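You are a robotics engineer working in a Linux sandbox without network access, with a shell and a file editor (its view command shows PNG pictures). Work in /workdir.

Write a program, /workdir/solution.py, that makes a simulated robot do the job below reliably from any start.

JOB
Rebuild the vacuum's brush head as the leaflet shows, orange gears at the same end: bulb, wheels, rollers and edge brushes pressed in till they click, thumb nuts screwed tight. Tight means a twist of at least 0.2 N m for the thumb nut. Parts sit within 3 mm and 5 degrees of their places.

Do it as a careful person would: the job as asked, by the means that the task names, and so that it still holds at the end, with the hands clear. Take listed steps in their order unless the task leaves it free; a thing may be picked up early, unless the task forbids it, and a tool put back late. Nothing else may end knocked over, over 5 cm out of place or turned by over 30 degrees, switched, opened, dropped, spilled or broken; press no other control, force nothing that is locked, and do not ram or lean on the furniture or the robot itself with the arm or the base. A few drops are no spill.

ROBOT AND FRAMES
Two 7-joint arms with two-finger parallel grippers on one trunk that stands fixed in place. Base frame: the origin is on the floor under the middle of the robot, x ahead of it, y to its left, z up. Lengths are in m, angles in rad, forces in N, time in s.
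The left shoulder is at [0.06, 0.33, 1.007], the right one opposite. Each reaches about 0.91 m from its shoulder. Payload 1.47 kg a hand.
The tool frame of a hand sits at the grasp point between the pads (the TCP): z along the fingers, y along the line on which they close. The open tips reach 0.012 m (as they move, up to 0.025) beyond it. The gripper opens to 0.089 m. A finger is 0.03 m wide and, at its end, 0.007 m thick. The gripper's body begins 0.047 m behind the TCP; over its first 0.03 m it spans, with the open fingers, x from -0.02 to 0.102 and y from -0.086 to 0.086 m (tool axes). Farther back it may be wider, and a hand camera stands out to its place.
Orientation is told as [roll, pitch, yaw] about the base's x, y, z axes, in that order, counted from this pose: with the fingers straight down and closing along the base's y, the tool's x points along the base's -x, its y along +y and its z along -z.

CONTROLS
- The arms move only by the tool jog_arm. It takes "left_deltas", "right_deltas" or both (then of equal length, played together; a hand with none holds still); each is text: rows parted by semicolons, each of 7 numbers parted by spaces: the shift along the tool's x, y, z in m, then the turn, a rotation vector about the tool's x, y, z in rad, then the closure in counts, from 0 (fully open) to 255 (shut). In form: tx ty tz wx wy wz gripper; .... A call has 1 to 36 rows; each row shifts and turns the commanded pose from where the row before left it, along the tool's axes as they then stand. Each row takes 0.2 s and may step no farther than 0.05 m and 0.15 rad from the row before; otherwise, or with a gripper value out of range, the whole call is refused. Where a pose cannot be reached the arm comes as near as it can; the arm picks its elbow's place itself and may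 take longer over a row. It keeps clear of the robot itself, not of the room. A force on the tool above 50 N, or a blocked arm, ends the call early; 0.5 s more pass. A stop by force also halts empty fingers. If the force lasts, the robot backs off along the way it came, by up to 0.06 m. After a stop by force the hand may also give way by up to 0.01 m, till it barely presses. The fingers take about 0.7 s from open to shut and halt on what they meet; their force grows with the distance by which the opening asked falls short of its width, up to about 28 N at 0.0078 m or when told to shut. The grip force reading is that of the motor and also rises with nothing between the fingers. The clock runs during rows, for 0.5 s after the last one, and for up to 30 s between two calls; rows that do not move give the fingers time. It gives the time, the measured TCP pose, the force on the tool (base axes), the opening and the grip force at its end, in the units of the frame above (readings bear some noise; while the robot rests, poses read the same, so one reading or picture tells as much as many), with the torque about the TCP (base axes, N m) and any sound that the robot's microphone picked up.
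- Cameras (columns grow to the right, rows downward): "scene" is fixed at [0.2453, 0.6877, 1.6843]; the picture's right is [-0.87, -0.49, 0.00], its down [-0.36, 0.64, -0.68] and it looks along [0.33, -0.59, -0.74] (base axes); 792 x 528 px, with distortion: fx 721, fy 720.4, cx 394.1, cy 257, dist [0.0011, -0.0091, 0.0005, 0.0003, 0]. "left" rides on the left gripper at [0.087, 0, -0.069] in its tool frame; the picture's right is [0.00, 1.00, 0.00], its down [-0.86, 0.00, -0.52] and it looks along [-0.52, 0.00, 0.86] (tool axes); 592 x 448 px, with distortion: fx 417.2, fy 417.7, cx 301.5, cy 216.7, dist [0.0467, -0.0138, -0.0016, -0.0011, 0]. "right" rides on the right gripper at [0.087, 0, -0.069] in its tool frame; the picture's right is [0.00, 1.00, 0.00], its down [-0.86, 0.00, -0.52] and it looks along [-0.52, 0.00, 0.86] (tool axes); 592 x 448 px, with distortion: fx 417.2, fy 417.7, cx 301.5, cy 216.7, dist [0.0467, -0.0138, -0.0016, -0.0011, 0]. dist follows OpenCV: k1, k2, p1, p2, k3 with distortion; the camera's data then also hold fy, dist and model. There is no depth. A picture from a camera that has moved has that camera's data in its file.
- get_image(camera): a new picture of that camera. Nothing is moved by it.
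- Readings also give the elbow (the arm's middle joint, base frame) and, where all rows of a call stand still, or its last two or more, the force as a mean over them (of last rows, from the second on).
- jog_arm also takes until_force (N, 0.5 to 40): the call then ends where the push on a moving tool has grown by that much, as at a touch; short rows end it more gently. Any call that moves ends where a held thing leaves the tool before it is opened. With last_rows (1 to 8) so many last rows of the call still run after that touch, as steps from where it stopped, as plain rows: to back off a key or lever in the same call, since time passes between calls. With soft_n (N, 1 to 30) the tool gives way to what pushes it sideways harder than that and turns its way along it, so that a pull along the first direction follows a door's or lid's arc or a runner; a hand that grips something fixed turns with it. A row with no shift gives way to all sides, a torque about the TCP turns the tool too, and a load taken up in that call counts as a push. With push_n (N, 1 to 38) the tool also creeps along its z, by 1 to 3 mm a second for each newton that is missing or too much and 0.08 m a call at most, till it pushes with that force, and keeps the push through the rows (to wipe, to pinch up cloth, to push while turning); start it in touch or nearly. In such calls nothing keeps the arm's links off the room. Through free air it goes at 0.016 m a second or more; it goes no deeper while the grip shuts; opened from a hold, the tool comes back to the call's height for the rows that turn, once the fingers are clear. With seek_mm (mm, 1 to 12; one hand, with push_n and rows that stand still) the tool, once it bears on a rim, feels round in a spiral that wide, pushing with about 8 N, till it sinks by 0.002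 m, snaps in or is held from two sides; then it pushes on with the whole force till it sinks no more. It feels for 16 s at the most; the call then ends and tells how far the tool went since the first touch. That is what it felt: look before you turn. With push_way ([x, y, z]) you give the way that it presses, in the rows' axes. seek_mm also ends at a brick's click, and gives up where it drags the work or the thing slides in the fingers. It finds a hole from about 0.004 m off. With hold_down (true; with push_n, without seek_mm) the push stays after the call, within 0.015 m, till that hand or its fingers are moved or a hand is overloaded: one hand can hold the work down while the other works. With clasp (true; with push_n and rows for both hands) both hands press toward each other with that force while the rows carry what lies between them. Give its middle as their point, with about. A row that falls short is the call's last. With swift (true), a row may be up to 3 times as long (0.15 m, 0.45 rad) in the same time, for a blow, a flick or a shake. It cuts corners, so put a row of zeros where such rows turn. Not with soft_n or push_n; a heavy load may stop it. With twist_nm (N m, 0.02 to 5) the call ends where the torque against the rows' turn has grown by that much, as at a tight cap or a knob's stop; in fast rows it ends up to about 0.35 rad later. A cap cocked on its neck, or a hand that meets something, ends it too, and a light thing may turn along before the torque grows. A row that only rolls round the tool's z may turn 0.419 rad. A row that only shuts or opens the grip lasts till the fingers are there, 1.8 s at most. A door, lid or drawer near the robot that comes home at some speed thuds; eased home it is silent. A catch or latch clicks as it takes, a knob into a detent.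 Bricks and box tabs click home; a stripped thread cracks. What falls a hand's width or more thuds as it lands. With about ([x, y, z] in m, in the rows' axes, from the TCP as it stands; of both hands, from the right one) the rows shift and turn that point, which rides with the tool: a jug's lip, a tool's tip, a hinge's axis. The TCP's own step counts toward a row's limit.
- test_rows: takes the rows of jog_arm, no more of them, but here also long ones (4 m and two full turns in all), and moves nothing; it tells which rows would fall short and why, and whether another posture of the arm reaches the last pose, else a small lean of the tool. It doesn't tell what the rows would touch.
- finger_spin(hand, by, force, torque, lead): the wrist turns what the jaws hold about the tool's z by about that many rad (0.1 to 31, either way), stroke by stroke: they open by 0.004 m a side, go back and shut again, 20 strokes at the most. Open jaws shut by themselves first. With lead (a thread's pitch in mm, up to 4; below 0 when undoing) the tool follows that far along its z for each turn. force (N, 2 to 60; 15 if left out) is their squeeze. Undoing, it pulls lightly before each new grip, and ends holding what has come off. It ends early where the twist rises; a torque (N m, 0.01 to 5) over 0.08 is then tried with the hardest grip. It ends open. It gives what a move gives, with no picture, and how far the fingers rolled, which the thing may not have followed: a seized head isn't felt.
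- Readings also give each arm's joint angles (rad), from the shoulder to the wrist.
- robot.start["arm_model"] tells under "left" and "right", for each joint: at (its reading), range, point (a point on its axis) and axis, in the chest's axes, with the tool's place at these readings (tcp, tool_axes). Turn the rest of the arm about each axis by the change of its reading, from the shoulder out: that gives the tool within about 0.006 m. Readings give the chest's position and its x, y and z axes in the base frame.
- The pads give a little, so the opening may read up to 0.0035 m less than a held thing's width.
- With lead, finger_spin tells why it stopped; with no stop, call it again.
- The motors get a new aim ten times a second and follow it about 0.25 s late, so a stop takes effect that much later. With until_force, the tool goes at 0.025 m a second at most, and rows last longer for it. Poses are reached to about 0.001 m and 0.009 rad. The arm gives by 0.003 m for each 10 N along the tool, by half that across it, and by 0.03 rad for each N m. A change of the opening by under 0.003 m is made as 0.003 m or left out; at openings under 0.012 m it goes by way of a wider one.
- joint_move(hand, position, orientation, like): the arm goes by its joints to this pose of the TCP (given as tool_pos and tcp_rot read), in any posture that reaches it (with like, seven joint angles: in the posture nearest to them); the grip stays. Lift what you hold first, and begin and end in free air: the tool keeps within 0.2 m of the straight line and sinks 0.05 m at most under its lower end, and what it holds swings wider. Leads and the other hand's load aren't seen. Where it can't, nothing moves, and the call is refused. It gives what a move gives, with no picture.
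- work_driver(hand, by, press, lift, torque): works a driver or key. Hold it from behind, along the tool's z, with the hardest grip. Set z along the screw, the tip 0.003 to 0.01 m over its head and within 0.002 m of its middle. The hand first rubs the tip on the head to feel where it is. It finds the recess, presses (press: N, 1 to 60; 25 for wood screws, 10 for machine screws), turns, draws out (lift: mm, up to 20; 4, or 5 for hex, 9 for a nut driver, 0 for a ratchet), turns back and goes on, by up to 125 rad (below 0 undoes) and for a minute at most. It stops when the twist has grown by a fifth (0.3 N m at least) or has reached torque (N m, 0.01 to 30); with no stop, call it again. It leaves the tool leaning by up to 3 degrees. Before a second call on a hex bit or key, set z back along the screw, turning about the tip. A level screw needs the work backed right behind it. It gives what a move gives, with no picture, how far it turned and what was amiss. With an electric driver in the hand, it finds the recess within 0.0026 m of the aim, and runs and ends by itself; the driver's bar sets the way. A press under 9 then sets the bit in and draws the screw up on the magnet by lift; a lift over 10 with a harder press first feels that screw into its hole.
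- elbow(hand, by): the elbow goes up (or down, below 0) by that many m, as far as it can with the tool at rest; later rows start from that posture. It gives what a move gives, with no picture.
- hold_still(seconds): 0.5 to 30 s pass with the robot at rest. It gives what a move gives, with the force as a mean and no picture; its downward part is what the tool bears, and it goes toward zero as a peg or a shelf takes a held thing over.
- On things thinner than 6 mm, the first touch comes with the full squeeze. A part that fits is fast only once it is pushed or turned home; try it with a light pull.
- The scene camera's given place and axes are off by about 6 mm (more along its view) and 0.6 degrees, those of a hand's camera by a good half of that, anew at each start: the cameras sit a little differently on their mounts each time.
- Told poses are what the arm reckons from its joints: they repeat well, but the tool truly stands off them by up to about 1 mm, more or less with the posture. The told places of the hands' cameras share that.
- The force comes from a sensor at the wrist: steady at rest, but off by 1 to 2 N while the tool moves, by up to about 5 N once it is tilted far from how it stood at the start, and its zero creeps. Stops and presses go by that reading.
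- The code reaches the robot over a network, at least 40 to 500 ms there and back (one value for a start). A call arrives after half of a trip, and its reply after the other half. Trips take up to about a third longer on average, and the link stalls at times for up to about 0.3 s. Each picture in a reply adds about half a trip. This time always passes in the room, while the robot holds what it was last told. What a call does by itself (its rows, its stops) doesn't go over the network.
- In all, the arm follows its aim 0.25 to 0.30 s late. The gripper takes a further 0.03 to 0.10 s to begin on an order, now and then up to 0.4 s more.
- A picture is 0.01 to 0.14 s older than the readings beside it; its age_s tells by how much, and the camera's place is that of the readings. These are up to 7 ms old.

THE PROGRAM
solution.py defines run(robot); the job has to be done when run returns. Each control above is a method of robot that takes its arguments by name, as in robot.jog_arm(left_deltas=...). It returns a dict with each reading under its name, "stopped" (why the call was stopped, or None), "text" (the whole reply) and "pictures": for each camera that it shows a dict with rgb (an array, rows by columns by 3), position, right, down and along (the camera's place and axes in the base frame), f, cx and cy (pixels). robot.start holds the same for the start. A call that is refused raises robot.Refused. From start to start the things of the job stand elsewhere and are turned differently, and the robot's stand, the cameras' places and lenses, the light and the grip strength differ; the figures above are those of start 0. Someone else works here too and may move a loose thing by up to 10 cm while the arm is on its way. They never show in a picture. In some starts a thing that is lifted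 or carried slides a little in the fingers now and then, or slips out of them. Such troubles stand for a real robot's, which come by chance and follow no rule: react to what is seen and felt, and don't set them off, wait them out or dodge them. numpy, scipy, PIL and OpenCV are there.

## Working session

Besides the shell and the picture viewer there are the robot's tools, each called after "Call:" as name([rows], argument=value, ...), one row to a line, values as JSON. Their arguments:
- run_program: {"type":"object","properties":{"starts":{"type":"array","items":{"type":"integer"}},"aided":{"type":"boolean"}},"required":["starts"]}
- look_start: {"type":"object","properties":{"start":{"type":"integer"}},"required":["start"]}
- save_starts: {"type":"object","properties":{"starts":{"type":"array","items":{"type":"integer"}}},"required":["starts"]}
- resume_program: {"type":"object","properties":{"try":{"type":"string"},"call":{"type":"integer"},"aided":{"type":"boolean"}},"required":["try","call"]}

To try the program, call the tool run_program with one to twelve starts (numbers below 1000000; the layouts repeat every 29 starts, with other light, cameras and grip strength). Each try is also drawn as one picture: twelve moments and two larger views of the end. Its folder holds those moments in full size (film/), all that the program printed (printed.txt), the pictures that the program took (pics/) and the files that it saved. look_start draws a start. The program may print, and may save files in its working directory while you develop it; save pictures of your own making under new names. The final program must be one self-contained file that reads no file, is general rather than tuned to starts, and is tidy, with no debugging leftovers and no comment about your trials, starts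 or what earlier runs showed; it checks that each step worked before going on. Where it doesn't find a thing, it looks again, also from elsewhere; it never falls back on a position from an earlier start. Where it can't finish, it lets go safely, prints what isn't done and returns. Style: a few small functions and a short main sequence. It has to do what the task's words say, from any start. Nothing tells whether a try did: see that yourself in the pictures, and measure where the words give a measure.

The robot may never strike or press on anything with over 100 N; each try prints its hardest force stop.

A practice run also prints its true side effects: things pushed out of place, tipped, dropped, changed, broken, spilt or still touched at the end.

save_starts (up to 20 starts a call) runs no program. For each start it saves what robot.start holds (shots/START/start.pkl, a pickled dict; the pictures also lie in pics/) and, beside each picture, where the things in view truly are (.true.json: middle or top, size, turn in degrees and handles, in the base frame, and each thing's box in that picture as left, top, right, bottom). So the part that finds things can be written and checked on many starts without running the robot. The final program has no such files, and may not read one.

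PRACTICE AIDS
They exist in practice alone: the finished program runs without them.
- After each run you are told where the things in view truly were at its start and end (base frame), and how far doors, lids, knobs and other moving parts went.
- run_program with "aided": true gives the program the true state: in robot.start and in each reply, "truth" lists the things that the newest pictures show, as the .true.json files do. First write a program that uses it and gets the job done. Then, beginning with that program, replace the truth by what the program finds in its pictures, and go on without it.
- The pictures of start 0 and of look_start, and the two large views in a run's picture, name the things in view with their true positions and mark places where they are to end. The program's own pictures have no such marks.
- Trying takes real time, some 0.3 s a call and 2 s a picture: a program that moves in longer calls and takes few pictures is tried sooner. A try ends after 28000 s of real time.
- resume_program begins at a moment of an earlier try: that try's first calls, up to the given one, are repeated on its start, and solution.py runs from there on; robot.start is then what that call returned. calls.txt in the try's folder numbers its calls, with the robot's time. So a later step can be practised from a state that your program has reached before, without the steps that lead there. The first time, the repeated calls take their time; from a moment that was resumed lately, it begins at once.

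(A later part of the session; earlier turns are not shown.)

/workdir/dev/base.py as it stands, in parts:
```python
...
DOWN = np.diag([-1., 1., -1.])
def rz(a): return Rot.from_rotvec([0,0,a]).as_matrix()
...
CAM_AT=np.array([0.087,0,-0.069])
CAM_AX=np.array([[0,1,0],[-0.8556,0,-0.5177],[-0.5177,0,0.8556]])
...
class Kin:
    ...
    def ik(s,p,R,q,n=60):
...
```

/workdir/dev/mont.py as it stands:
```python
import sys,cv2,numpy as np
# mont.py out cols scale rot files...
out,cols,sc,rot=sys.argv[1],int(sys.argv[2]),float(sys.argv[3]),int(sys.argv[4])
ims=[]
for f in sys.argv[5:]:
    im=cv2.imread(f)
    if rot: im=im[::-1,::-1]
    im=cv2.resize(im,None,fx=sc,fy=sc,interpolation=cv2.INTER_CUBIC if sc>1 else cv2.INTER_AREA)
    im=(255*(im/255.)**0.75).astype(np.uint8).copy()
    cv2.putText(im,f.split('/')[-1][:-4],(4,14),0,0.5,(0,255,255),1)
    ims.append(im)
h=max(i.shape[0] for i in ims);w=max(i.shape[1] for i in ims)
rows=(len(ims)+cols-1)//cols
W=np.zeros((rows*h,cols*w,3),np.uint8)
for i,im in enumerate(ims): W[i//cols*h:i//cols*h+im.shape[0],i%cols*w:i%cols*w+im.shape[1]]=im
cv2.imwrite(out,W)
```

Call:
run_program(starts=[0])

```text
start 0: the program ran to its end; ended at 59 s after 64 calls; force stops 0; side effects: none; picture: runs/005_start0/film.png
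truly, at the start (base frame, m): brush head shell middle [0.698, -0.045, 0.78], turned -89.0 degrees; brush roll middle [0.7, 0.337, 0.778], turned 2.0 degrees; brush motor middle [0.833, 0.208, 0.772], turned -88.0 degrees; idler gear middle [0.638, 0.273, 0.773], turned -88.0 degrees; circuit board middle [0.716, 0.18, 0.773], turned -88.0 degrees; headlamp lens middle [0.767, 0.207, 0.774], turned -88.0 degrees; sole plate middle [0.748, -0.38, 0.771], turned -90.0 degrees; squeegee strip middle [0.618, -0.38, 0.764], turned -90.0 degrees; bearing block middle [0.649, 0.213, 0.774], turned -88.0 degrees; bearing block middle [0.651, 0.158, 0.774], turned -88.0 degrees; headlamp bulb middle [0.702, 0.27, 0.77], turned -88.0 degrees; rear wheel middle [0.579, 0.246, 0.779], turned -88.0 degrees; front roller middle [0.61, -0.275, 0.766], turned -90.0 degrees; edge brush middle [0.544, -0.304, 0.76], turned 98.0 degrees; thumb nut middle [0.574, -0.354, 0.76], turned -24.0 degrees; rear wheel middle [0.581, 0.171, 0.779], turned -88.0 degrees
truly, at the end (base frame, m): brush head shell middle [0.698, -0.045, 0.78], turned -89.0 degrees; brush roll middle [0.7, 0.337, 0.778], turned 2.0 degrees; brush motor middle [0.833, 0.208, 0.772], turned -88.0 degrees; idler gear middle [0.638, 0.273, 0.773], turned -88.0 degrees; circuit board middle [0.716, 0.18, 0.773], turned -88.0 degrees; headlamp lens middle [0.767, 0.207, 0.774], turned -88.0 degrees; sole plate middle [0.748, -0.38, 0.771], turned -90.0 degrees; squeegee strip middle [0.618, -0.38, 0.764], turned -90.0 degrees; bearing block middle [0.649, 0.213, 0.774], turned -88.0 degrees; headlamp bulb middle [0.702, 0.27, 0.77], turned -88.0 degrees; rear wheel middle [0.579, 0.246, 0.779], turned -88.0 degrees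; front roller middle [0.61, -0.275, 0.766], turned -90.0 degrees; edge brush middle [0.544, -0.304, 0.76], turned 98.0 degrees; thumb nut middle [0.574, -0.354, 0.76], turned -24.0 degrees; front roller middle [0.61, -0.485, 0.766], turned -90.0 degrees; edge brush middle [0.56, -0.475, 0.763], turned 0.0 degrees
and): the force on the tool changed by as much as was asked; the commanded pose now lies on the row's line, as far along as the tool got [-0.4, 0.2, 1.2] None
    51.2 [0.545, 0.3, 0.7852] [-0.002, -0.003, 1.566] F [-0.4, 0.2, 1.2] w 0.0 22.0 [-0.051, 0.344, 0.113, 2.18, -0.072, 0.621, -1.461] stopped in row 2 (left hand): the force on the tool changed by as much as was asked; the commanded pose now lies on the row's line, as far along as the tool got []
move left [0.545  0.3    0.7872] err mm [-0.2  0.2  0.1] rot [ 0.004 -0.002  0.003] None [0.1, 0.1, 0.2] None
    52.0 [0.5448, 0.3002, 0.7873] [-0.002, -0.004, 1.574] F [0.1, 0.1, 0.2] w 0.0 22.5 [-0.051, 0.339, 0.113, 2.18, -0.07, 0.625, -1.452] None []
move left [0.5368 0.3002 0.7873] err mm [ 0.3 -0.2 -0.4] rot [-0.009  0.002  0.003] None [0.0, 0.2, 0.3] None
    53.1 [0.5371, 0.3, 0.7869] [0.002, 0.009, 1.574] F [0.0, 0.2, 0.3] w 0.0 22.8 [-0.061, 0.319, 0.122, 2.21, -0.052, 0.618, -1.471] None []
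move left [0.5291 0.3    0.7869] err mm [-0.6  0.3 -0.2] rot [ 0.004 -0.001 -0.005] None [0.0, 0.1, 0.3] None
    54.0 [0.5285, 0.3003, 0.7867] [-0.001, -0.004, 1.566] F [0.0, 0.1, 0.3] w 0.0 22.1 [-0.054, 0.297, 0.119, 2.244, -0.068, 0.6, -1.461] None []
move left [0.5205 0.3003 0.7867] err mm [ 0.3 -0.1  0. ] rot [ 0.003 -0.002  0.004] None [0.2, 0.1, 0.2] None
    55.0 [0.5208, 0.3002, 0.7867] [-0.002, -0.003, 1.575] F [0.2, 0.1, 0.2] w 0.0 22.7 [-0.054, 0.278, 0.119, 2.276, -0.065, 0.59, -1.452] None []
move left [0.5128 0.3002 0.7867] err mm [ 0.5 -0.3  0.2] rot [-0.     0.005  0.005] None [0.3, 0.0, 0.0] None
    55.9 [0.5133, 0.2999, 0.7869] [0.005, 0.0, 1.576] F [0.3, 0.0, 0.0] w 0.0 23.3 [-0.059, 0.262, 0.124, 2.297, -0.056, 0.592, -1.461] None []
move left [0.5053 0.2999 0.7869] err mm [-1.   0.6 -0.3] rot [-0.004 -0.005 -0.004] None [0.1, 0.1, -0.1] None
    56.8 [0.5043, 0.3005, 0.7866] [-0.005, 0.004, 1.567] F [0.1, 0.1, -0.1] w 0.0 22.6 [-0.065, 0.232, 0.127, 2.342, -0.049, 0.562, -1.475] None []
move left [0.4963 0.3005 0.7866] err mm [ 0.7 -0.1  1.1] rot [ 0.     0.005 -0.004] None [-0.1, 0.0, 0.0] None
    57.8 [0.497, 0.3004, 0.7877] [0.005, 0.0, 1.567] F [-0.1, 0.0, 0.0] w 0.0 22.9 [-0.065, 0.216, 0.127, 2.358, -0.049, 0.574, -1.471] None []
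move left [0.5073 0.3005 0.8866] err mm [-0.6 -0.5 -0.7] rot [-0.    -0.003 -0.004] None [0.0, 0.3, -0.1] None
    59.1 [0.5067, 0.3, 0.8859] [-0.003, 0.0, 1.567] F [0.0, 0.3, -0.1] w 0.0 22.5 [-0.072, 0.03, 0.14, 2.255, -0.005, 0.853, -1.503] None []
```

```bash
cd /workdir; cut -c1-260 runs/005_start0/printed.txt | head -90 | sed 's/None \[\]//'; R=runs/005_start0; python3 dev/mont.py view/a.png 3 1 0 $R/grip0.png $R/grip120.png $R/grip255.png $R/rim0.png $R/rim1.png $R/rim2.png
```

```text
jm [-0.   -0.12 -0.    2.08 -0.    1.18 -0.  ] 2.1482628570490547e-06
    3.6 [0.4999, 0.3297, 1.0002] [0.0, -0.001, 3.138] F [0.0, 0.3, 0.0] w 0.0888 0.0 [-0.082, -0.119, 0.079, 2.075, 0.009, 1.187, -0.01] 
t: 3.6
left_tool_pos: [0.4999, 0.3297, 1.0002]
left_tcp_rot: [0.0, -0.001, 3.138]
left_wrist_force: [0.0, 0.3, 0.0]
left_ft_torque: [-0.06, 0.01, 0.0]
left_gripper_width: 0.0888
left_finger_force: 0.0
left_joint angles: [-0.082, -0.119, 0.079, 2.075, 0.009, 1.187, -0.01]
left_elbow: [0.0781, 0.327, 1.3042]
right_tool_pos: [0.4323, -0.2836, 1.0413]
right_tcp_rot: [0.0, 0.0, -0.002]
right_wrist_force: [-0.2, -0.1, 0.0]
right_ft_torque: [0.01, -0.02, 0.0]
right_gripper_width: 0.0888
right_finger_force: 0.0
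right_joint angles: [1.506, -0.836, -0.965, 2.131, -0.654, 1.573, -2.405]
right_elbow: [0.0899, -0.5298, 1.226]
chest position: [0.0, 0.0, 1.007]
chest axes: [[1.0, 0.0, 0.0001], [0.0, 1.0, 0.0], [-0.0001, 0.0, 1.0]]
jm [ 0.   -0.12  0.    2.08 -0.    1.18 -0.  ] 2.1629002281975396e-06
    7.1 [0.4999, -0.3302, 1.0] [0.002, 0.0, 3.138] F [-0.1, -0.3, -0.3] w 0.0888 0.2 [0.01, -0.119, -0.009, 2.077, -0.003, 1.183, 0.005] 
zero rows
    7.9 [0.5003, 0.33, 1.0001] [0.0, 0.0, 3.14] F [0.0, 0.2, -0.1] w 0.0888 0.0 [-0.082, -0.117, 0.079, 2.073, 0.009, 1.185, -0.01] 
    8.8 [0.5003, 0.33, 1.0001] [0.0, 0.0, 3.14] F [-0.1, 0.1, -0.2] w 0.0888 0.0 [-0.082, -0.117, 0.079, 2.073, 0.009, 1.185, -0.01] 
    9.6 [0.5003, 0.33, 1.0001] [0.0, 0.0, 3.14] F [0.0, 0.2, 0.0] w 0.0888 0.2 [-0.082, -0.117, 0.079, 2.073, 0.009, 1.185, -0.01] 
small steps
    10.4 [0.5003, 0.33, 1.0001] [0.0, 0.0, 3.14] F [-0.1, 0.1, -0.1] w 0.0888 0.0 [-0.082, -0.117, 0.079, 2.073, 0.009, 1.185, -0.01] 
    11.2 [0.5011, 0.3305, 1.0001] [0.0, -0.001, 3.14] F [0.0, 0.2, 0.0] w 0.0888 0.1 [-0.082, -0.115, 0.077, 2.072, 0.009, 1.185, -0.01] 
    12.0 [0.5015, 0.3296, 1.0001] [0.0, 0.0, 3.14] F [0.0, 0.2, 0.1] w 0.0888 0.0 [-0.082, -0.113, 0.079, 2.07, 0.009, 1.185, -0.009] 
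    13.0 [0.5016, 0.3297, 1.0001] [0.0, 0.0, 3.14] F [0.1, 0.2, 0.1] w 0.0888 0.0 [-0.082, -0.113, 0.079, 2.07, 0.009, 1.185, -0.009] 
    13.8 [0.5025, 0.3303, 0.9999] [0.0, 0.0, 3.14] F [0.1, 0.1, -0.1] w 0.0888 0.1 [-0.082, -0.11, 0.079, 2.066, 0.009, 1.187, -0.01] 
    14.6 [0.5025, 0.3302, 0.9999] [0.0, 0.0, 3.14] F [0.0, 0.3, 0.0] w 0.0888 0.0 [-0.082, -0.11, 0.079, 2.066, 0.009, 1.187, -0.01] 
    15.4 [0.5037, 0.3296, 1.0003] [0.0, -0.001, 3.14] F [0.1, 0.0, 0.0] w 0.0888 0.1 [-0.082, -0.105, 0.079, 2.061, 0.009, 1.187, -0.009] 
    16.2 [0.5036, 0.3297, 1.0003] [0.0, 0.0, 3.14] F [0.1, 0.1, 0.1] w 0.0888 0.0 [-0.082, -0.105, 0.079, 2.061, 0.009, 1.187, -0.009] 
    17.1 [0.5036, 0.3297, 1.0003] [0.0, 0.0, 3.14] F [0.0, 0.2, -0.1] w 0.0888 0.1 [-0.082, -0.105, 0.079, 2.061, 0.009, 1.187, -0.009] 
    17.9 [0.5036, 0.3297, 1.0003] [0.0, 0.0, 3.14] F [0.0, 0.2, 0.0] w 0.0888 0.1 [-0.082, -0.105, 0.079, 2.061, 0.009, 1.187, -0.009] 
    18.7 [0.5022, 0.3302, 1.0001] [0.0, 0.0, 3.14] F [0.0, 0.4, 0.0] w 0.0888 0.1 [-0.082, -0.11, 0.079, 2.066, 0.009, 1.185, -0.01] 
    19.5 [0.5022, 0.3302, 1.0001] [0.0, 0.0, 3.14] F [0.0, 0.3, -0.2] w 0.0888 0.2 [-0.082, -0.11, 0.079, 2.066, 0.009, 1.187, -0.01] 
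    20.3 [0.5015, 0.3298, 1.0002] [0.0, 0.0, 3.14] F [0.1, 0.2, 0.2] w 0.0888 0.1 [-0.082, -0.113, 0.079, 2.07, 0.009, 1.185, -0.009] 
    21.1 [0.5015, 0.3299, 1.0002] [0.0, 0.0, 3.14] F [0.0, 0.3, 0.1] w 0.0888 0.0 [-0.082, -0.113, 0.079, 2.07, 0.009, 1.185, -0.009] 
    21.9 [0.5003, 0.3301, 1.0] [0.0, 0.0, 3.14] F [0.0, 0.3, -0.1] w 0.0888 0.1 [-0.082, -0.117, 0.079, 2.073, 0.009, 1.185, -0.01] 
    22.8 [0.5003, 0.3301, 1.0] [0.0, 0.0, 3.14] F [0.0, 0.0, -0.1] w 0.0888 0.2 [-0.082, -0.117, 0.079, 2.073, 0.009, 1.185, -0.01] 
small turns
    23.6 [0.5003, 0.3301, 1.0] [0.0, 0.0, 3.14] F [-0.1, 0.2, -0.1] w 0.0888 0.1 [-0.082, -0.117, 0.079, 2.073, 0.009, 1.185, -0.01] 
    24.4 [0.5003, 0.3301, 1.0] [0.0, 0.0, 3.131] F [0.2, 0.4, 0.0] w 0.0888 0.2 [-0.082, -0.117, 0.077, 2.073, 0.009, 1.185, -0.019] 
    25.2 [0.5003, 0.3301, 1.0] [0.0, 0.0, 3.131] F [0.1, 0.2, 0.0] w 0.0888 0.0 [-0.082, -0.117, 0.077, 2.073, 0.009, 1.185, -0.019] 
    26.0 [0.5003, 0.3301, 1.0] [0.0, 0.0, 3.131] F [0.0, 0.2, 0.1] w 0.0888 0.1 [-0.082, -0.117, 0.077, 2.073, 0.009, 1.185, -0.019] 
    26.8 [0.5003, 0.3301, 1.0] [0.0, 0.0, 3.122] F [0.0, 0.2, -0.1] w 0.0888 0.1 [-0.08, -0.117, 0.077, 2.073, 0.009, 1.185, -0.028] 
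    27.6 [0.5003, 0.3301, 1.0] [0.0, 0.0, 3.122] F [0.1, 0.2, -0.1] w 0.0888 0.0 [-0.08, -0.117, 0.077, 2.073, 0.009, 1.185, -0.028] 
repeat move
move left [0.55 0.28 0.95] err mm [ 0.3 -0.7  0.3] rot [ 0.003  0.004 -0.006] None [-0.3, -0.1, 0.3] None
    28.9 [0.5503, 0.2793, 0.9503] [-0.003, -0.004, 3.136] F [-0.3, -0.1, 0.3] w 0.0888 0.1 [-0.026, 0.096, 0.134, 1.976, -0.017, 1.073, 0.11] 
move left [0.55 0.28 0.95] err mm [-0.7  0.6  0.4] rot [-0.005 -0.002  0.004] None [-0.2, 0.0, -0.1] None
    29.7 [0.5493, 0.2806, 0.9504] [0.005, 0.002, -3.138] F [-0.2, 0.0, -0.1] w 0.0888 0.1 [-0.03, 0.087, 0.131, 1.988, -0.007, 1.065, 0.108] 
move left [0.55 0.28 0.95] err mm [-0.3 -0.3 -1.2] rot [ 0.002  0.003 -0.007] None [-0.1, 0.1, -0.1] None
    30.5 [0.5497, 0.2797, 0.9488] [-0.002, -0.003, 3.135] F [-0.1, 0.1, -0.1] w 0.0888 0.1 [-0.026, 0.094, 0.134, 1.981, -0.016, 1.068, 0.108] 
move left [0.55 0.28 0.95] err mm [0.4 0.2 0.4] rot [-0.002 -0.01   0.004] None [-0.1, 0.2, 0.1] None
    31.3 [0.5504, 0.2802, 0.9504] [0.002, 0.01, -3.138] F [-0.1, 0.2, 0.1] w 0.0888 0.0 [-0.028, 0.087, 0.133, 1.99, -0.012, 1.056, 0.113] 
grip
    32.1 [0.5504, 0.2801, 0.9501] [0.002, 0.009, -3.138] F [0.0, 0.1, 0.0] w 0.0888 0.0 [-0.028, 0.087, 0.133, 1.991, -0.012, 1.056, 0.113] 
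    33.6 [0.5505, 0.2801, 0.9502] [0.002, 0.009, -3.138] F [-0.1, 0.1, 0.0] w 0.0749 0.1 [-0.028, 0.087, 0.133, 1.991, -0.012, 1.056, 0.113] 
    34.6 [0.5505, 0.2801, 0.9502] [0.002, 0.009, -3.138] F [0.0, 0.2, 0.1] w 0.0607 0.1 [-0.028, 0.087, 0.133, 1.991, -0.012, 1.056, 0.113] 
    35.6 [0.5505, 0.2801, 0.9502] [0.002, 0.009, -3.138] F [-0.1, 0.1, 0.2] w 0.0469 0.0 [-0.028, 0.087, 0.133, 1.991, -0.012, 1.056, 0.113] 
    36.8 [0.5505, 0.2801, 0.9502] [0.002, 0.009, -3.138] F [0.1, 0.2, 0.1] w 0.0327 0.0 [-0.028, 0.087, 0.133, 1.991, -0.012, 1.056, 0.113] 
    37.8 [0.5505, 0.2801, 0.9502] [0.002, 0.009, -3.138] F [0.0, 0.1, 0.2] w 0.0188 0.1 [-0.028, 0.087, 0.133, 1.991, -0.012, 1.056, 0.113] 
    39.0 [0.5505, 0.2801, 0.9502] [0.002, 0.009, -3.138] F [0.1, 0.0, 0.3] w 0.0079 0.1 [-0.028, 0.087, 0.133, 1.991, -0.012, 1.056, 0.113] 
    40.0 [0.5505, 0.2801, 0.9502] [0.002, 0.009, -3.138] F [0.1, 0.1, 0.1] w 0.0 22.6 [-0.028, 0.087, 0.133, 1.991, -0.012, 1.056, 0.113] 
    41.3 [0.5505, 0.2801, 0.9502] [0.002, 0.009, -3.138] F [0.1, 0.0, -0.1] w 0.0099 0.0 [-0.028, 0.087, 0.133, 1.991, -0.012, 1.056, 0.113] 
    42.3 [0.5505, 0.2801, 0.9502] [0.002, 0.009, -3.138] F [0.2, 0.1, 0.0] w 0.0188 0.1 [-0.028, 0.087, 0.133, 1.991, -0.012, 1.056, 0.113] 
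    43.5 [0.5505, 0.2801, 0.9502] [0.002, 0.009, -3.138] F [0.1, 0.2, 0.1] w 0.0469 0.1 [-0.028, 0.087, 0.133, 1.991, -0.012, 1.056, 0.113] 
    44.9 [0.5505, 0.2801, 0.9502] [0.002, 0.009, -3.138] F [0.0, 0.2, 0.1] w 0.0888 0.0 [-0.028, 0.087, 0.133, 1.991, -0.012, 1.056, 0.113] 
tray
move left [0.5275 0.3    0.85  ] err mm [-0.8 -0.1  0.1] rot [-0.     0.007  0.003] None [0.4, 0.0, 0.0] None
    48.4 [0.5267, 0.2999, 0.8501] [0.007, 0.0, 1.574] F [0.4, 0.0, 0.0] w 0.03 0.1 [-0.126, 0.162, 0.194, 2.208, -0.042, 0.782, -1.473] 
move left [0.545 0.3   0.8  ] err mm [ 0.3 -0.1  0.5] rot [ 0.003 -0.002 -0.004] None [0.1, 0.3, 0.5] None
    49.6 [0.5453, 0.2999, 0.8005] [-0.002, -0.003, 1.567] F [0.1, 0.3, 0.5] w 0.0 22.8 [-0.052, 0.311, 0.117, 2.173, -0.065, 0.66, -1.466] 
move left [0.545 0.3   0.76 ] err mm [ 0.   0.  25.2] rot [ 0.003 -0.002 -0.005] stopped in row 2 (left hand): the force on the tool changed by as much as was asked; the commanded pose now lies on the row's line, as far along as the tool got [-0.4, 0.2, 1.2] N
    51.2 [0.545, 0.3, 0.7852] [-0.002, -0.003, 1.566] F [-0.4, 0.2, 1.2] w 0.0 22.0 [-0.051, 0.344, 0.113, 2.18, -0.072, 0.621, -1.461] stopped in row 2 (left hand): the force on the tool changed by as much as was asked; the commanded pose now lies on the row'
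move left [0.545  0.3    0.7872] err mm [-0.2  0.2  0.1] rot [ 0.004 -0.002  0.003] None [0.1, 0.1, 0.2] None
    52.0 [0.5448, 0.3002, 0.7873] [-0.002, -0.004, 1.574] F [0.1, 0.1, 0.2] w 0.0 22.5 [-0.051, 0.339, 0.113, 2.18, -0.07, 0.625, -1.452] 
move left [0.5368 0.3002 0.7873] err mm [ 0.3 -0.2 -0.4] rot [-0.009  0.002  0.003] None [0.0, 0.2, 0.3] None
    53.1 [0.5371, 0.3, 0.7869] [0.002, 0.009, 1.574] F [0.0, 0.2, 0.3] w 0.0 22.8 [-0.061, 0.319, 0.122, 2.21, -0.052, 0.618, -1.471] 
move left [0.5291 0.3    0.7869] err mm [-0.6  0.3 -0.2] rot [ 0.004 -0.001 -0.005] None [0.0, 0.1, 0.3] None
    54.0 [0.5285, 0.3003, 0.7867] [-0.001, -0.004, 1.566] F [0.0, 0.1, 0.3] w 0.0 22.1 [-0.054, 0.297, 0.119, 2.244, -0.068, 0.6, -1.461] 
move left [0.5205 0.3003 0.7867] err mm [ 0.3 -0.1  0. ] rot [ 0.003 -0.002  0.004] None [0.2, 0.1, 0.2] None
    55.0 [0.5208, 0.3002, 0.7867] [-0.002, -0.003, 1.575] F [0.2, 0.1, 0.2] w 0.0 22.7 [-0.054, 0.278, 0.119, 2.276, -0.065, 0.59, -1.452] 
move left [0.5128 0.3002 0.7867] err mm [ 0.5 -0.3  0.2] rot [-0.     0.005  0.005] None [0.3, 0.0, 0.0] None
    55.9 [0.5133, 0.2999, 0.7869] [0.005, 0.0, 1.576] F [0.3, 0.0, 0.0] w 0.0 23.3 [-0.059, 0.262, 0.124, 2.297, -0.056, 0.592, -1.461] 
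```

View /workdir/view/a.png

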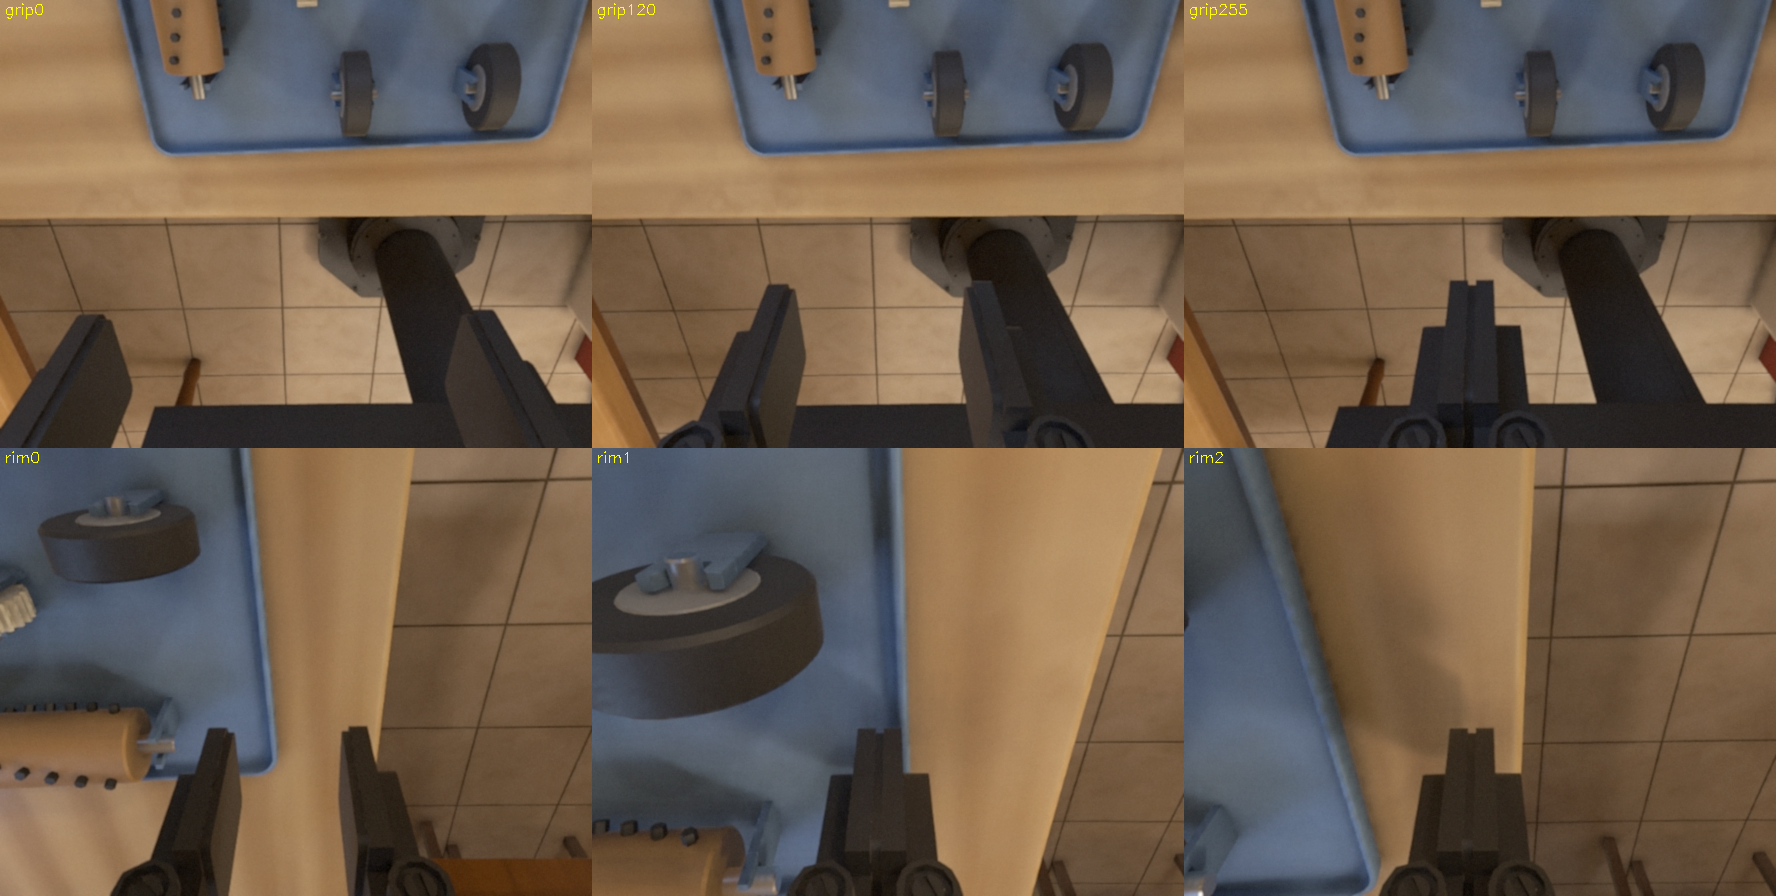

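```bash
cd /workdir; cat > dev/base2.py <<'E'
SH={'left':np.array([0.06,0.33,1.007]),'right':np.array([0.06,-0.33,1.007])}
def rv(v): return Rot.from_rotvec(v).as_matrix()
def hand_rot(yaw,tilt=(0,0)): return rv([tilt[0],tilt[1],0])@rz(yaw)@DOWN
def split(R):
    z=R[:,2];ax=np.cross([0,0,-1.],z);s=np.linalg.norm(ax)
    t=ax/s*np.arctan2(s,-z[2]) if s>1e-9 else np.zeros(3)
    Y=rv(-t)@R@DOWN
    return np.arctan2(Y[1,0],Y[0,0]),t[:2]
def extra(r): return [(k,v) for k,v in r.items() if not k.startswith(('left_','right_','chest','text','truth','stopped','pictures','arm_model')) and k!='t' and 'allow' not in k]
class Arm:
    def __init__(s,robot,h):
        s.r=robot;s.h=h;s.k=Kin(robot.start,h);s.last=robot.start;s.g=0;s.cmd=s.pose()
    def pose(s): return np.array(s.last[s.h+'_tool_pos'],float), Rot.from_euler('xyz',s.last[s.h+'_tcp_rot']).as_matrix()@DOWN
    def get(s,n): return s.last[s.h+'_'+n]
    def show(s,tag=''):
        r=s.last
        print(tag,r['t'],s.get('tool_pos'),s.get('tcp_rot'),'F',s.get('wrist_force'),'T',s.get('ft_torque'),'w',s.get('gripper_width'),s.get('finger_force'),'q',np.round(s.get('joint angles'),2).tolist(),(r['stopped'] or '')[:70],extra(r) or '')
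    def yaw(s,p,R):
        az=np.arctan2(*(p-SH[s.h])[1::-1]);y,t=split(R)
        return az+(y-az)%(2*np.pi),t
    def solve(s,p,R):
        az=np.arctan2(*(p-SH[s.h])[1::-1]);y,t=s.yaw(p,R);sg=-1 if s.h=='left' else 1
        q,e=s.k.ik(p,R,[sg*az,0.6,0,1.5,0,0.9,-sg*(y-az-np.pi)])
        ok=e<1e-3 and q[3]>0.62 and abs(q[6])<2.8 and (q>s.k.rng[:,0]+0.1).all() and (q<s.k.rng[:,1]-0.1).all()
        return q,ok
    def home(s,p,R):
        p=np.array(p,float);q,ok=s.solve(p,R)
        s.last=s.r.joint_move(hand=s.h,position=p.tolist(),orientation=Rot.from_matrix(R@DOWN).as_euler('xyz').tolist(),like=q.tolist());s.cmd=(p,R)
    def go(s,*way,g=None,step=0.04,turn=0.14,**k):
        if g is not None: s.g=g
        rows=[];poses=[]
        p0,R0=s.cmd
        for p,R in way:
            p=np.array(p,float)
            y0,t0=s.yaw(p0,R0);y1,t1=s.yaw(p,R)
            n=max(1,int(np.ceil(max(np.linalg.norm(p-p0)/step,(abs(y1-y0)+np.linalg.norm(t1-t0))/turn))))
            a=p0
            for i in range(1,n+1):
                f=i/n;q=a+(p-a)*f;Q=hand_rot(y0+(y1-y0)*f,t0+(t1-t0)*f)
                rows.append([*(R0.T@(q-p0)),*Rot.from_matrix(R0.T@Q).as_rotvec(),s.g]);poses.append((q,Q));p0,R0=q,Q
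        for i in range(0,len(rows),36):
            t=';'.join(' '.join('%.6f'%x for x in r[:6])+' %d'%r[6] for r in rows[i:i+36])
            s.last=s.r.jog_arm(**{s.h+'_deltas':t},**k)
            s.cmd=poses[min(i+35,len(rows)-1)]
            if s.last['stopped'] or any('out of reach' in k for k in s.last): s.cmd=s.pose();s.show('STOP');break
        return s.last
    def by(s,d,**k): return s.go((s.cmd[0]+d,s.cmd[1]),**k)
    def grip(s,w): return s.by(np.zeros(3),g=int(round(np.clip(255*(1-w/0.089),0,255))))
    def shot(s,name,cam=None):
        cam=cam or s.h
        r=s.r.get_image(camera=cam); p=r['pictures'][cam]
        pickle.dump(dict(pic=p,hand=cam,truth=r.get('truth'),read={k:v for k,v in s.last.items() if k not in('pictures','truth','arm_model')}),open(name+'.pkl','wb'))
        cv2.imwrite(name+'.png',p['rgb'][...,::-1])
        return p
    def viewpose(s,T,d,R):
        v=R@CAM_AX.T@np.array([0,-0.12,1.])
        return np.array(T)-v/np.linalg.norm(v)*d-R@CAM_AT,R
E
cat > dev/ex3.py <<'E'
def survey(a,name,centre,half,n,rng):
    P=[]
    while len(P)<n:
        T=np.array([*(centre+rng.uniform(-1,1,2)*half),0.77]);d=rng.uniform(0.16,0.3)
        yaw=rng.uniform(0,2*np.pi);R=hand_rot(yaw,rng.uniform(-0.5,0.5,2))
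        p,R=a.viewpose(T,d,R);c=p+R@CAM_AT
        v=(T-c)/d
        if p[2]<0.86 or c[2]<0.88 or v[2]>-0.62 or max(p[0],c[0])>0.84 or not a.solve(p,R)[1]: continue
        P.append((a.yaw(p,R)[0],p,R))
    P.sort(key=lambda x:x[0])
    for i,(y,p,R) in enumerate(P):
        a.go((p,R));a.by(np.zeros(3));a.show(name+str(i));a.shot('%s%02d'%(name,i))
def drag(a,p,yaw,w,d):
    R=hand_rot(yaw);p=np.array(p)
    a.go((p+[0,0,0.1],R));a.grip(w);a.go((p+[0,0,0.02],R));a.go((p,R),until_force=4);a.show('down');a.shot(a.h+'drag%d'%(p[2]*1000))
    a.grip(0);a.show('shut')
    for i in range(3): a.by(np.array(d)/3,until_force=20);a.show('drag')
    a.by([0,0,0.004],until_force=20);a.show('lift');a.by([0,0,-0.004],until_force=20)
    a.grip(w);a.by([0,0,0.1])
def run(robot):
    rng=np.random.default_rng(1)
    L=Arm(robot,'left');R=Arm(robot,'right');A=hand_rot(np.pi)
    L.home([0.45,0.45,1.0],A);R.home([0.45,-0.45,1.0],A)
    survey(L,'blue',np.array([0.70,0.25]),np.array([0.13,0.08]),22,rng)
    survey(L,'shl',np.array([0.70,-0.03]),np.array([0.06,0.10]),14,rng)
    L.go(([0.45,0.45,1.0],A))
    survey(R,'shr',np.array([0.70,-0.07]),np.array([0.06,0.10]),16,rng)
    survey(R,'grey',np.array([0.69,-0.38]),np.array([0.12,0.11]),22,rng)
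    R.go(([0.45,-0.45,1.0],A))
    drag(L,[0.541,0.29,0.7805],np.pi/2,0.02,[-0.024,0,0])
    L.go(([0.45,0.45,1.0],A))
    drag(R,[0.526,-0.40,0.7805],np.pi/2,0.02,[-0.024,0,0])
    drag(R,[0.606,-0.135,0.805],np.pi/2,0.02,[-0.024,0,0])
E
cat dev/base.py dev/base2.py dev/ex3.py > solution.py
```

```text
(no output)
```

Call:
run_program(starts=[0], aided=true)

```text
start 0: the program ran to its end; ended at 318 s after 268 calls; force stops 0; side effects: none; picture: runs/006_start0/film.png
truly, at the start (base frame, m): brush head shell middle [0.698, -0.045, 0.78], turned -89.0 degrees; brush roll middle [0.7, 0.337, 0.778], turned 2.0 degrees; brush motor middle [0.833, 0.208, 0.772], turned -88.0 degrees; idler gear middle [0.638, 0.273, 0.773], turned -88.0 degrees; circuit board middle [0.716, 0.18, 0.773], turned -88.0 degrees; headlamp lens middle [0.767, 0.207, 0.774], turned -88.0 degrees; sole plate middle [0.748, -0.38, 0.771], turned -90.0 degrees; squeegee strip middle [0.618, -0.38, 0.764], turned -90.0 degrees; bearing block middle [0.649, 0.213, 0.774], turned -88.0 degrees; bearing block middle [0.651, 0.158, 0.774], turned -88.0 degrees; headlamp bulb middle [0.702, 0.27, 0.77], turned -88.0 degrees; rear wheel middle [0.579, 0.246, 0.779], turned -88.0 degrees; front roller middle [0.61, -0.275, 0.766], turned -90.0 degrees; edge brush middle [0.544, -0.304, 0.76], turned 98.0 degrees; thumb nut middle [0.574, -0.354, 0.76], turned -24.0 degrees; rear wheel middle [0.581, 0.171, 0.779], turned -88.0 degrees
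truly, at the end (base frame, m): brush head shell middle [0.675, -0.046, 0.78], turned -90.0 degrees; brush roll middle [0.68, 0.332, 0.778], turned 0.0 degrees; brush motor middle [0.809, 0.199, 0.772], turned -90.0 degrees; headlamp lens middle [0.742, 0.2, 0.774], turned -90.0 degrees; sole plate middle [0.723, -0.381, 0.771], turned -90.0 degrees; squeegee strip middle [0.593, -0.381, 0.764], turned -90.0 degrees; rear wheel middle [0.556, 0.244, 0.779], turned -90.0 degrees; front roller middle [0.585, -0.276, 0.766], turned -90.0 degrees; edge brush middle [0.519, -0.304, 0.76], turned 97.0 degrees; thumb nut middle [0.549, -0.354, 0.76], turned -25.0 degrees; front roller middle [0.584, -0.486, 0.766], turned -90.0 degrees; edge brush middle [0.534, -0.475, 0.763], turned 0.0 degrees; thumb nut middle [0.561, -0.42, 0.76], turned -114.0 degrees; brush head sole tray middle [0.665, -0.381, 0.759], turned -90.0 degrees; brush head drive tray middle [0.68, 0.245, 0.767], turned -90.0 degrees; brush head leaflet middle [0.994, -0.073, 0.883], turned -89.0 degrees
 0.0] T [0.13, 0.01, 0.22] w 0.0033 25.4 q [0.21, 0.33, -0.12, 2.22, 0.08, 0.59, -1.54]  
drag 281.6 [0.5246, 0.2895, 0.7804] [0.002, 0.004, 1.573] F [1.8, 0.2, 0.1] T [-0.22, 0.03, -0.06] w 0.0026 25.3 q [0.21, 0.3, -0.12, 2.26, 0.07, 0.58, -1.54]  
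drag 282.5 [0.517, 0.2892, 0.7804] [0.0, 0.003, 1.574] F [2.7, 0.5, 0.1] T [-0.01, 0.03, 0.16] w 0.0026 25.2 q [0.21, 0.29, -0.12, 2.29, 0.07, 0.57, -1.53]  
lift 283.3 [0.5158, 0.2894, 0.7829] [0.005, 0.003, 1.572] F [0.7, 0.4, -4.2] T [-0.1, 0.1, 0.15] w 0.0026 25.4 q [0.21, 0.28, -0.12, 2.29, 0.07, 0.58, -1.53]  
down 296.8 [0.5255, -0.3989, 0.7797] [0.002, 0.0, 1.567] F [0.0, 0.1, -0.2] T [-0.02, -0.02, 0.0] w 0.0201 0.0 q [-2.53, -0.44, 2.39, 2.22, 0.49, 0.66, 1.08]  
shut 298.1 [0.5255, -0.3989, 0.7799] [0.002, 0.002, 1.569] F [0.3, 0.4, 0.1] T [-0.03, 0.0, 0.07] w 0.0026 25.9 q [-2.53, -0.44, 2.39, 2.22, 0.49, 0.66, 1.08]  
drag 299.1 [0.5167, -0.3986, 0.7801] [0.002, 0.0, 1.566] F [0.7, 0.5, -0.2] T [-0.06, -0.08, -0.01] w 0.0026 25.4 q [-2.51, -0.41, 2.37, 2.25, 0.48, 0.64, 1.08]  
drag 300.0 [0.51, -0.3993, 0.78] [0.0, 0.002, 1.566] F [1.6, -0.1, -0.2] T [0.05, -0.06, -0.03] w 0.0026 25.0 q [-2.5, -0.4, 2.36, 2.28, 0.48, 0.63, 1.08]  
drag 300.9 [0.5017, -0.3988, 0.7799] [0.002, 0.002, 1.566] F [0.6, 0.5, -0.1] T [-0.08, -0.04, -0.04] w 0.0026 25.4 q [-2.48, -0.37, 2.34, 2.31, 0.47, 0.62, 1.08]  
lift 301.7 [0.5004, -0.3992, 0.7823] [0.007, 0.002, 1.565] F [-1.0, 0.0, -4.3] T [0.05, 0.05, 0.0] w 0.0026 25.5 q [-2.5, -0.36, 2.36, 2.31, 0.43, 0.62, 1.11]  
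down 310.3 [0.6058, -0.1342, 0.8044] [0.003, 0.002, 1.566] F [0.1, 0.2, -0.2] T [-0.04, 0.0, 0.0] w 0.0201 0.1 q [-2.27, -0.66, 2.52, 1.74, 0.48, 0.9, 1.62]  
shut 311.4 [0.6058, -0.1338, 0.8046] [0.002, 0.002, 1.57] F [-0.1, 0.9, -0.4] T [-0.03, -0.02, 0.18] w 0.0033 25.1 q [-2.27, -0.66, 2.52, 1.74, 0.48, 0.9, 1.61]  
drag 312.4 [0.5978, -0.1351, 0.8048] [0.0, 0.0, 1.567] F [1.2, 0.4, -0.2] T [-0.08, -0.01, -0.11] w 0.0026 25.5 q [-2.25, -0.64, 2.51, 1.78, 0.48, 0.88, 1.62]  
drag 313.3 [0.5898, -0.1347, 0.8047] [0.0, 0.002, 1.567] F [1.2, 0.4, -0.3] T [-0.03, -0.04, -0.1] w 0.0033 25.4 q [-2.23, -0.62, 2.5, 1.81, 0.48, 0.87, 1.62]  
drag 314.3 [0.5821, -0.1349, 0.8048] [0.0, 0.002, 1.567] F [1.4, -0.2, -0.3] T [-0.03, 0.0, -0.12] w 0.0033 25.4 q [-2.21, -0.6, 2.49, 1.84, 0.47, 0.86, 1.62]  
lift 315.1 [0.5816, -0.1343, 0.8076] [0.007, 0.002, 1.57] F [0.1, 0.0, -2.9] T [0.08, 0.11, 0.04] w 0.0026 25.1 q [-2.2, -0.6, 2.48, 1.84, 0.47, 0.87, 1.62]
```

```bash
cd /workdir; grep -v "^drag\|^lift" runs/006_start0/printed.txt | sed 's/F \[.*q \[/q [/' | cut -c1-200 | awk 'NR%3==0 || /STOP/' | head -50;  python3 -c "
import pickle
d=pickle.load(open('runs/006_start0/rightdrag805.pkl','rb'))
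for t in d['truth']: 
    if 'tray' in t['name'] or 'leaf' in t['name']: print(t)
import glob
S={}
for f in sorted(glob.glob('runs/006_start0/[bsg]*.pkl')):
    for t in pickle.load(open(f,'rb'))['truth'] or []: S[(t['name'],tuple(t['centre']))]=t
for k,t in sorted(S.items()): print({a:b for a,b in t.items() if a!='box'}) if any(x in k[0] for x in('tray','leaf','nut','edge','roller')) else 0
"; ls runs/006_start0/*.pkl | wc -l
```

```text
blue2 19.6 [0.7396, 0.2532, 0.9146] [-0.287, -0.272, 1.582] q [0.2, 0.62, -0.0, 1.42, -0.4, 0.91, -1.18]  
blue5 27.4 [0.7549, 0.2416, 0.9451] [-0.277, 0.129, 2.131] q [0.14, 0.61, 0.02, 1.35, -0.12, 0.89, -0.78]  
blue8 35.0 [0.6269, 0.1555, 0.9083] [-0.161, -0.267, 2.461] q [0.42, 0.65, -0.04, 1.28, -0.21, 1.42, -0.27]  
blue11 44.5 [0.6642, 0.2687, 0.9162] [0.078, -0.073, 3.133] q [0.08, 0.57, -0.01, 1.4, 0.09, 1.25, 0.03]  
blue14 54.0 [0.6099, 0.1336, 0.9226] [0.157, 0.372, -1.733] q [0.64, 0.4, -0.19, 1.71, -0.38, 1.03, 2.04]  
blue17 62.9 [0.6041, 0.329, 0.9154] [-0.11, 0.044, -1.424] q [0.21, 0.39, -0.24, 1.67, 0.06, 1.2, 1.68]  
blue20 71.8 [0.7072, 0.3356, 0.8643] [-0.157, -0.131, -0.314] q [0.15, 0.68, -0.3, 1.43, 0.45, 1.04, 2.51]  
shl1 90.7 [0.6713, 0.0089, 0.8934] [-0.08, -0.208, -0.07] q [0.11, 0.74, 0.55, 1.36, -0.46, 0.93, -2.49]  
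shl4 99.0 [0.6543, -0.0281, 0.9127] [-0.192, 0.143, 0.979] q [0.18, 0.75, 0.48, 1.26, -0.19, 1.01, -1.54]  
shl7 111.2 [0.6457, -0.0206, 0.8776] [0.052, 0.431, -2.463] q [0.81, 0.72, -0.22, 1.37, -0.33, 0.93, 1.5]  
shl10 118.5 [0.6261, 0.0474, 0.8804] [0.313, 0.078, -2.279] q [0.52, 0.43, -0.06, 1.84, 0.05, 0.55, 1.28]  
shl13 126.9 [0.6464, 0.0584, 0.8674] [0.134, -0.195, -1.541] q [0.44, 0.55, -0.05, 1.64, 0.21, 0.76, 1.88]  
shr2 141.0 [0.7192, -0.0996, 0.9469] [-0.131, 0.049, 2.257] q [0.14, 0.77, 0.35, 1.06, -0.26, 1.21, 1.34]  
shr5 151.8 [0.6247, 0.0137, 0.939] [0.36, 0.459, 2.799] q [0.63, 0.84, 0.22, 0.98, -0.71, 1.53, 1.32]  
shr8 162.0 [0.6721, -0.0859, 0.8899] [-0.134, -0.103, -2.861] q [0.04, 0.92, 0.58, 0.99, -0.31, 1.41, 0.22]  
shr11 171.8 [0.6653, -0.0365, 0.8698] [0.365, -0.004, -0.942] q [-0.28, 0.79, 0.9, 1.64, -0.82, 0.71, -1.29]  
shr14 179.4 [0.5868, -0.1417, 0.9327] [0.122, -0.428, -0.328] q [-0.72, 0.26, 1.15, 2.13, -0.76, 0.61, -1.91]  
grey1 199.2 [0.5681, -0.3274, 0.8675] [-0.495, -0.049, 1.22] q [-0.04, 0.08, 0.0, 2.44, -0.69, 0.17, 2.55]  
grey4 209.6 [0.6138, -0.4441, 0.9068] [0.249, 0.213, 1.616] q [-0.18, 0.55, 0.11, 1.45, -0.3, 1.38, 1.56]  
grey7 218.8 [0.6272, -0.3225, 0.8662] [0.41, -0.305, 2.023] q [-0.19, 0.97, 0.36, 0.9, -0.18, 1.81, 1.16]  
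grey10 227.9 [0.7081, -0.3939, 0.8996] [-0.241, 0.218, 2.906] q [-0.69, 0.61, 0.66, 1.62, -0.19, 0.78, 0.16]  
grey13 238.6 [0.6619, -0.3283, 0.9149] [0.031, -0.3, -1.997] q [-0.37, 0.71, 0.71, 1.34, -0.7, 1.46, -0.74]  
grey16 248.3 [0.6335, -0.3901, 0.9276] [-0.377, 0.218, -1.564] q [-0.56, 1.0, 0.91, 0.88, -0.48, 1.87, -1.49]  
grey19 260.4 [0.6645, -0.3315, 0.8801] [0.211, -0.295, -0.902] q [-0.9, 0.61, 1.04, 1.92, -0.98, 0.74, -1.6]  
down 278.3 [0.5402, 0.2893, 0.7805] [0.003, 0.003, 1.571] q [0.2, 0.35, -0.12, 2.19, 0.08, 0.61, -1.54]  
shut 298.1 [0.5255, -0.3989, 0.7799] [0.002, 0.002, 1.569] q [-2.53, -0.44, 2.39, 2.22, 0.49, 0.66, 1.08]  
{'name': 'edge brush', 'centre': [0.544, -0.304, 0.76], 'size': [0.012, 0.03, 0.019], 'yaw': 98.0, 'tilt': 90, 'foot_top_z': [0.754, 0.766]}
{'name': 'front roller', 'centre': [0.61, -0.275, 0.766], 'size': [0.036, 0.017, 0.017], 'yaw': -90.0, 'tilt': 11, 'foot_top_z': [0.756, 0.776]}
{'name': 'thumb nut', 'centre': [0.574, -0.354, 0.76], 'size': [0.026, 0.025, 0.013], 'yaw': -24.0, 'tilt': 0, 'foot_top_z': [0.754, 0.767]}
77
```

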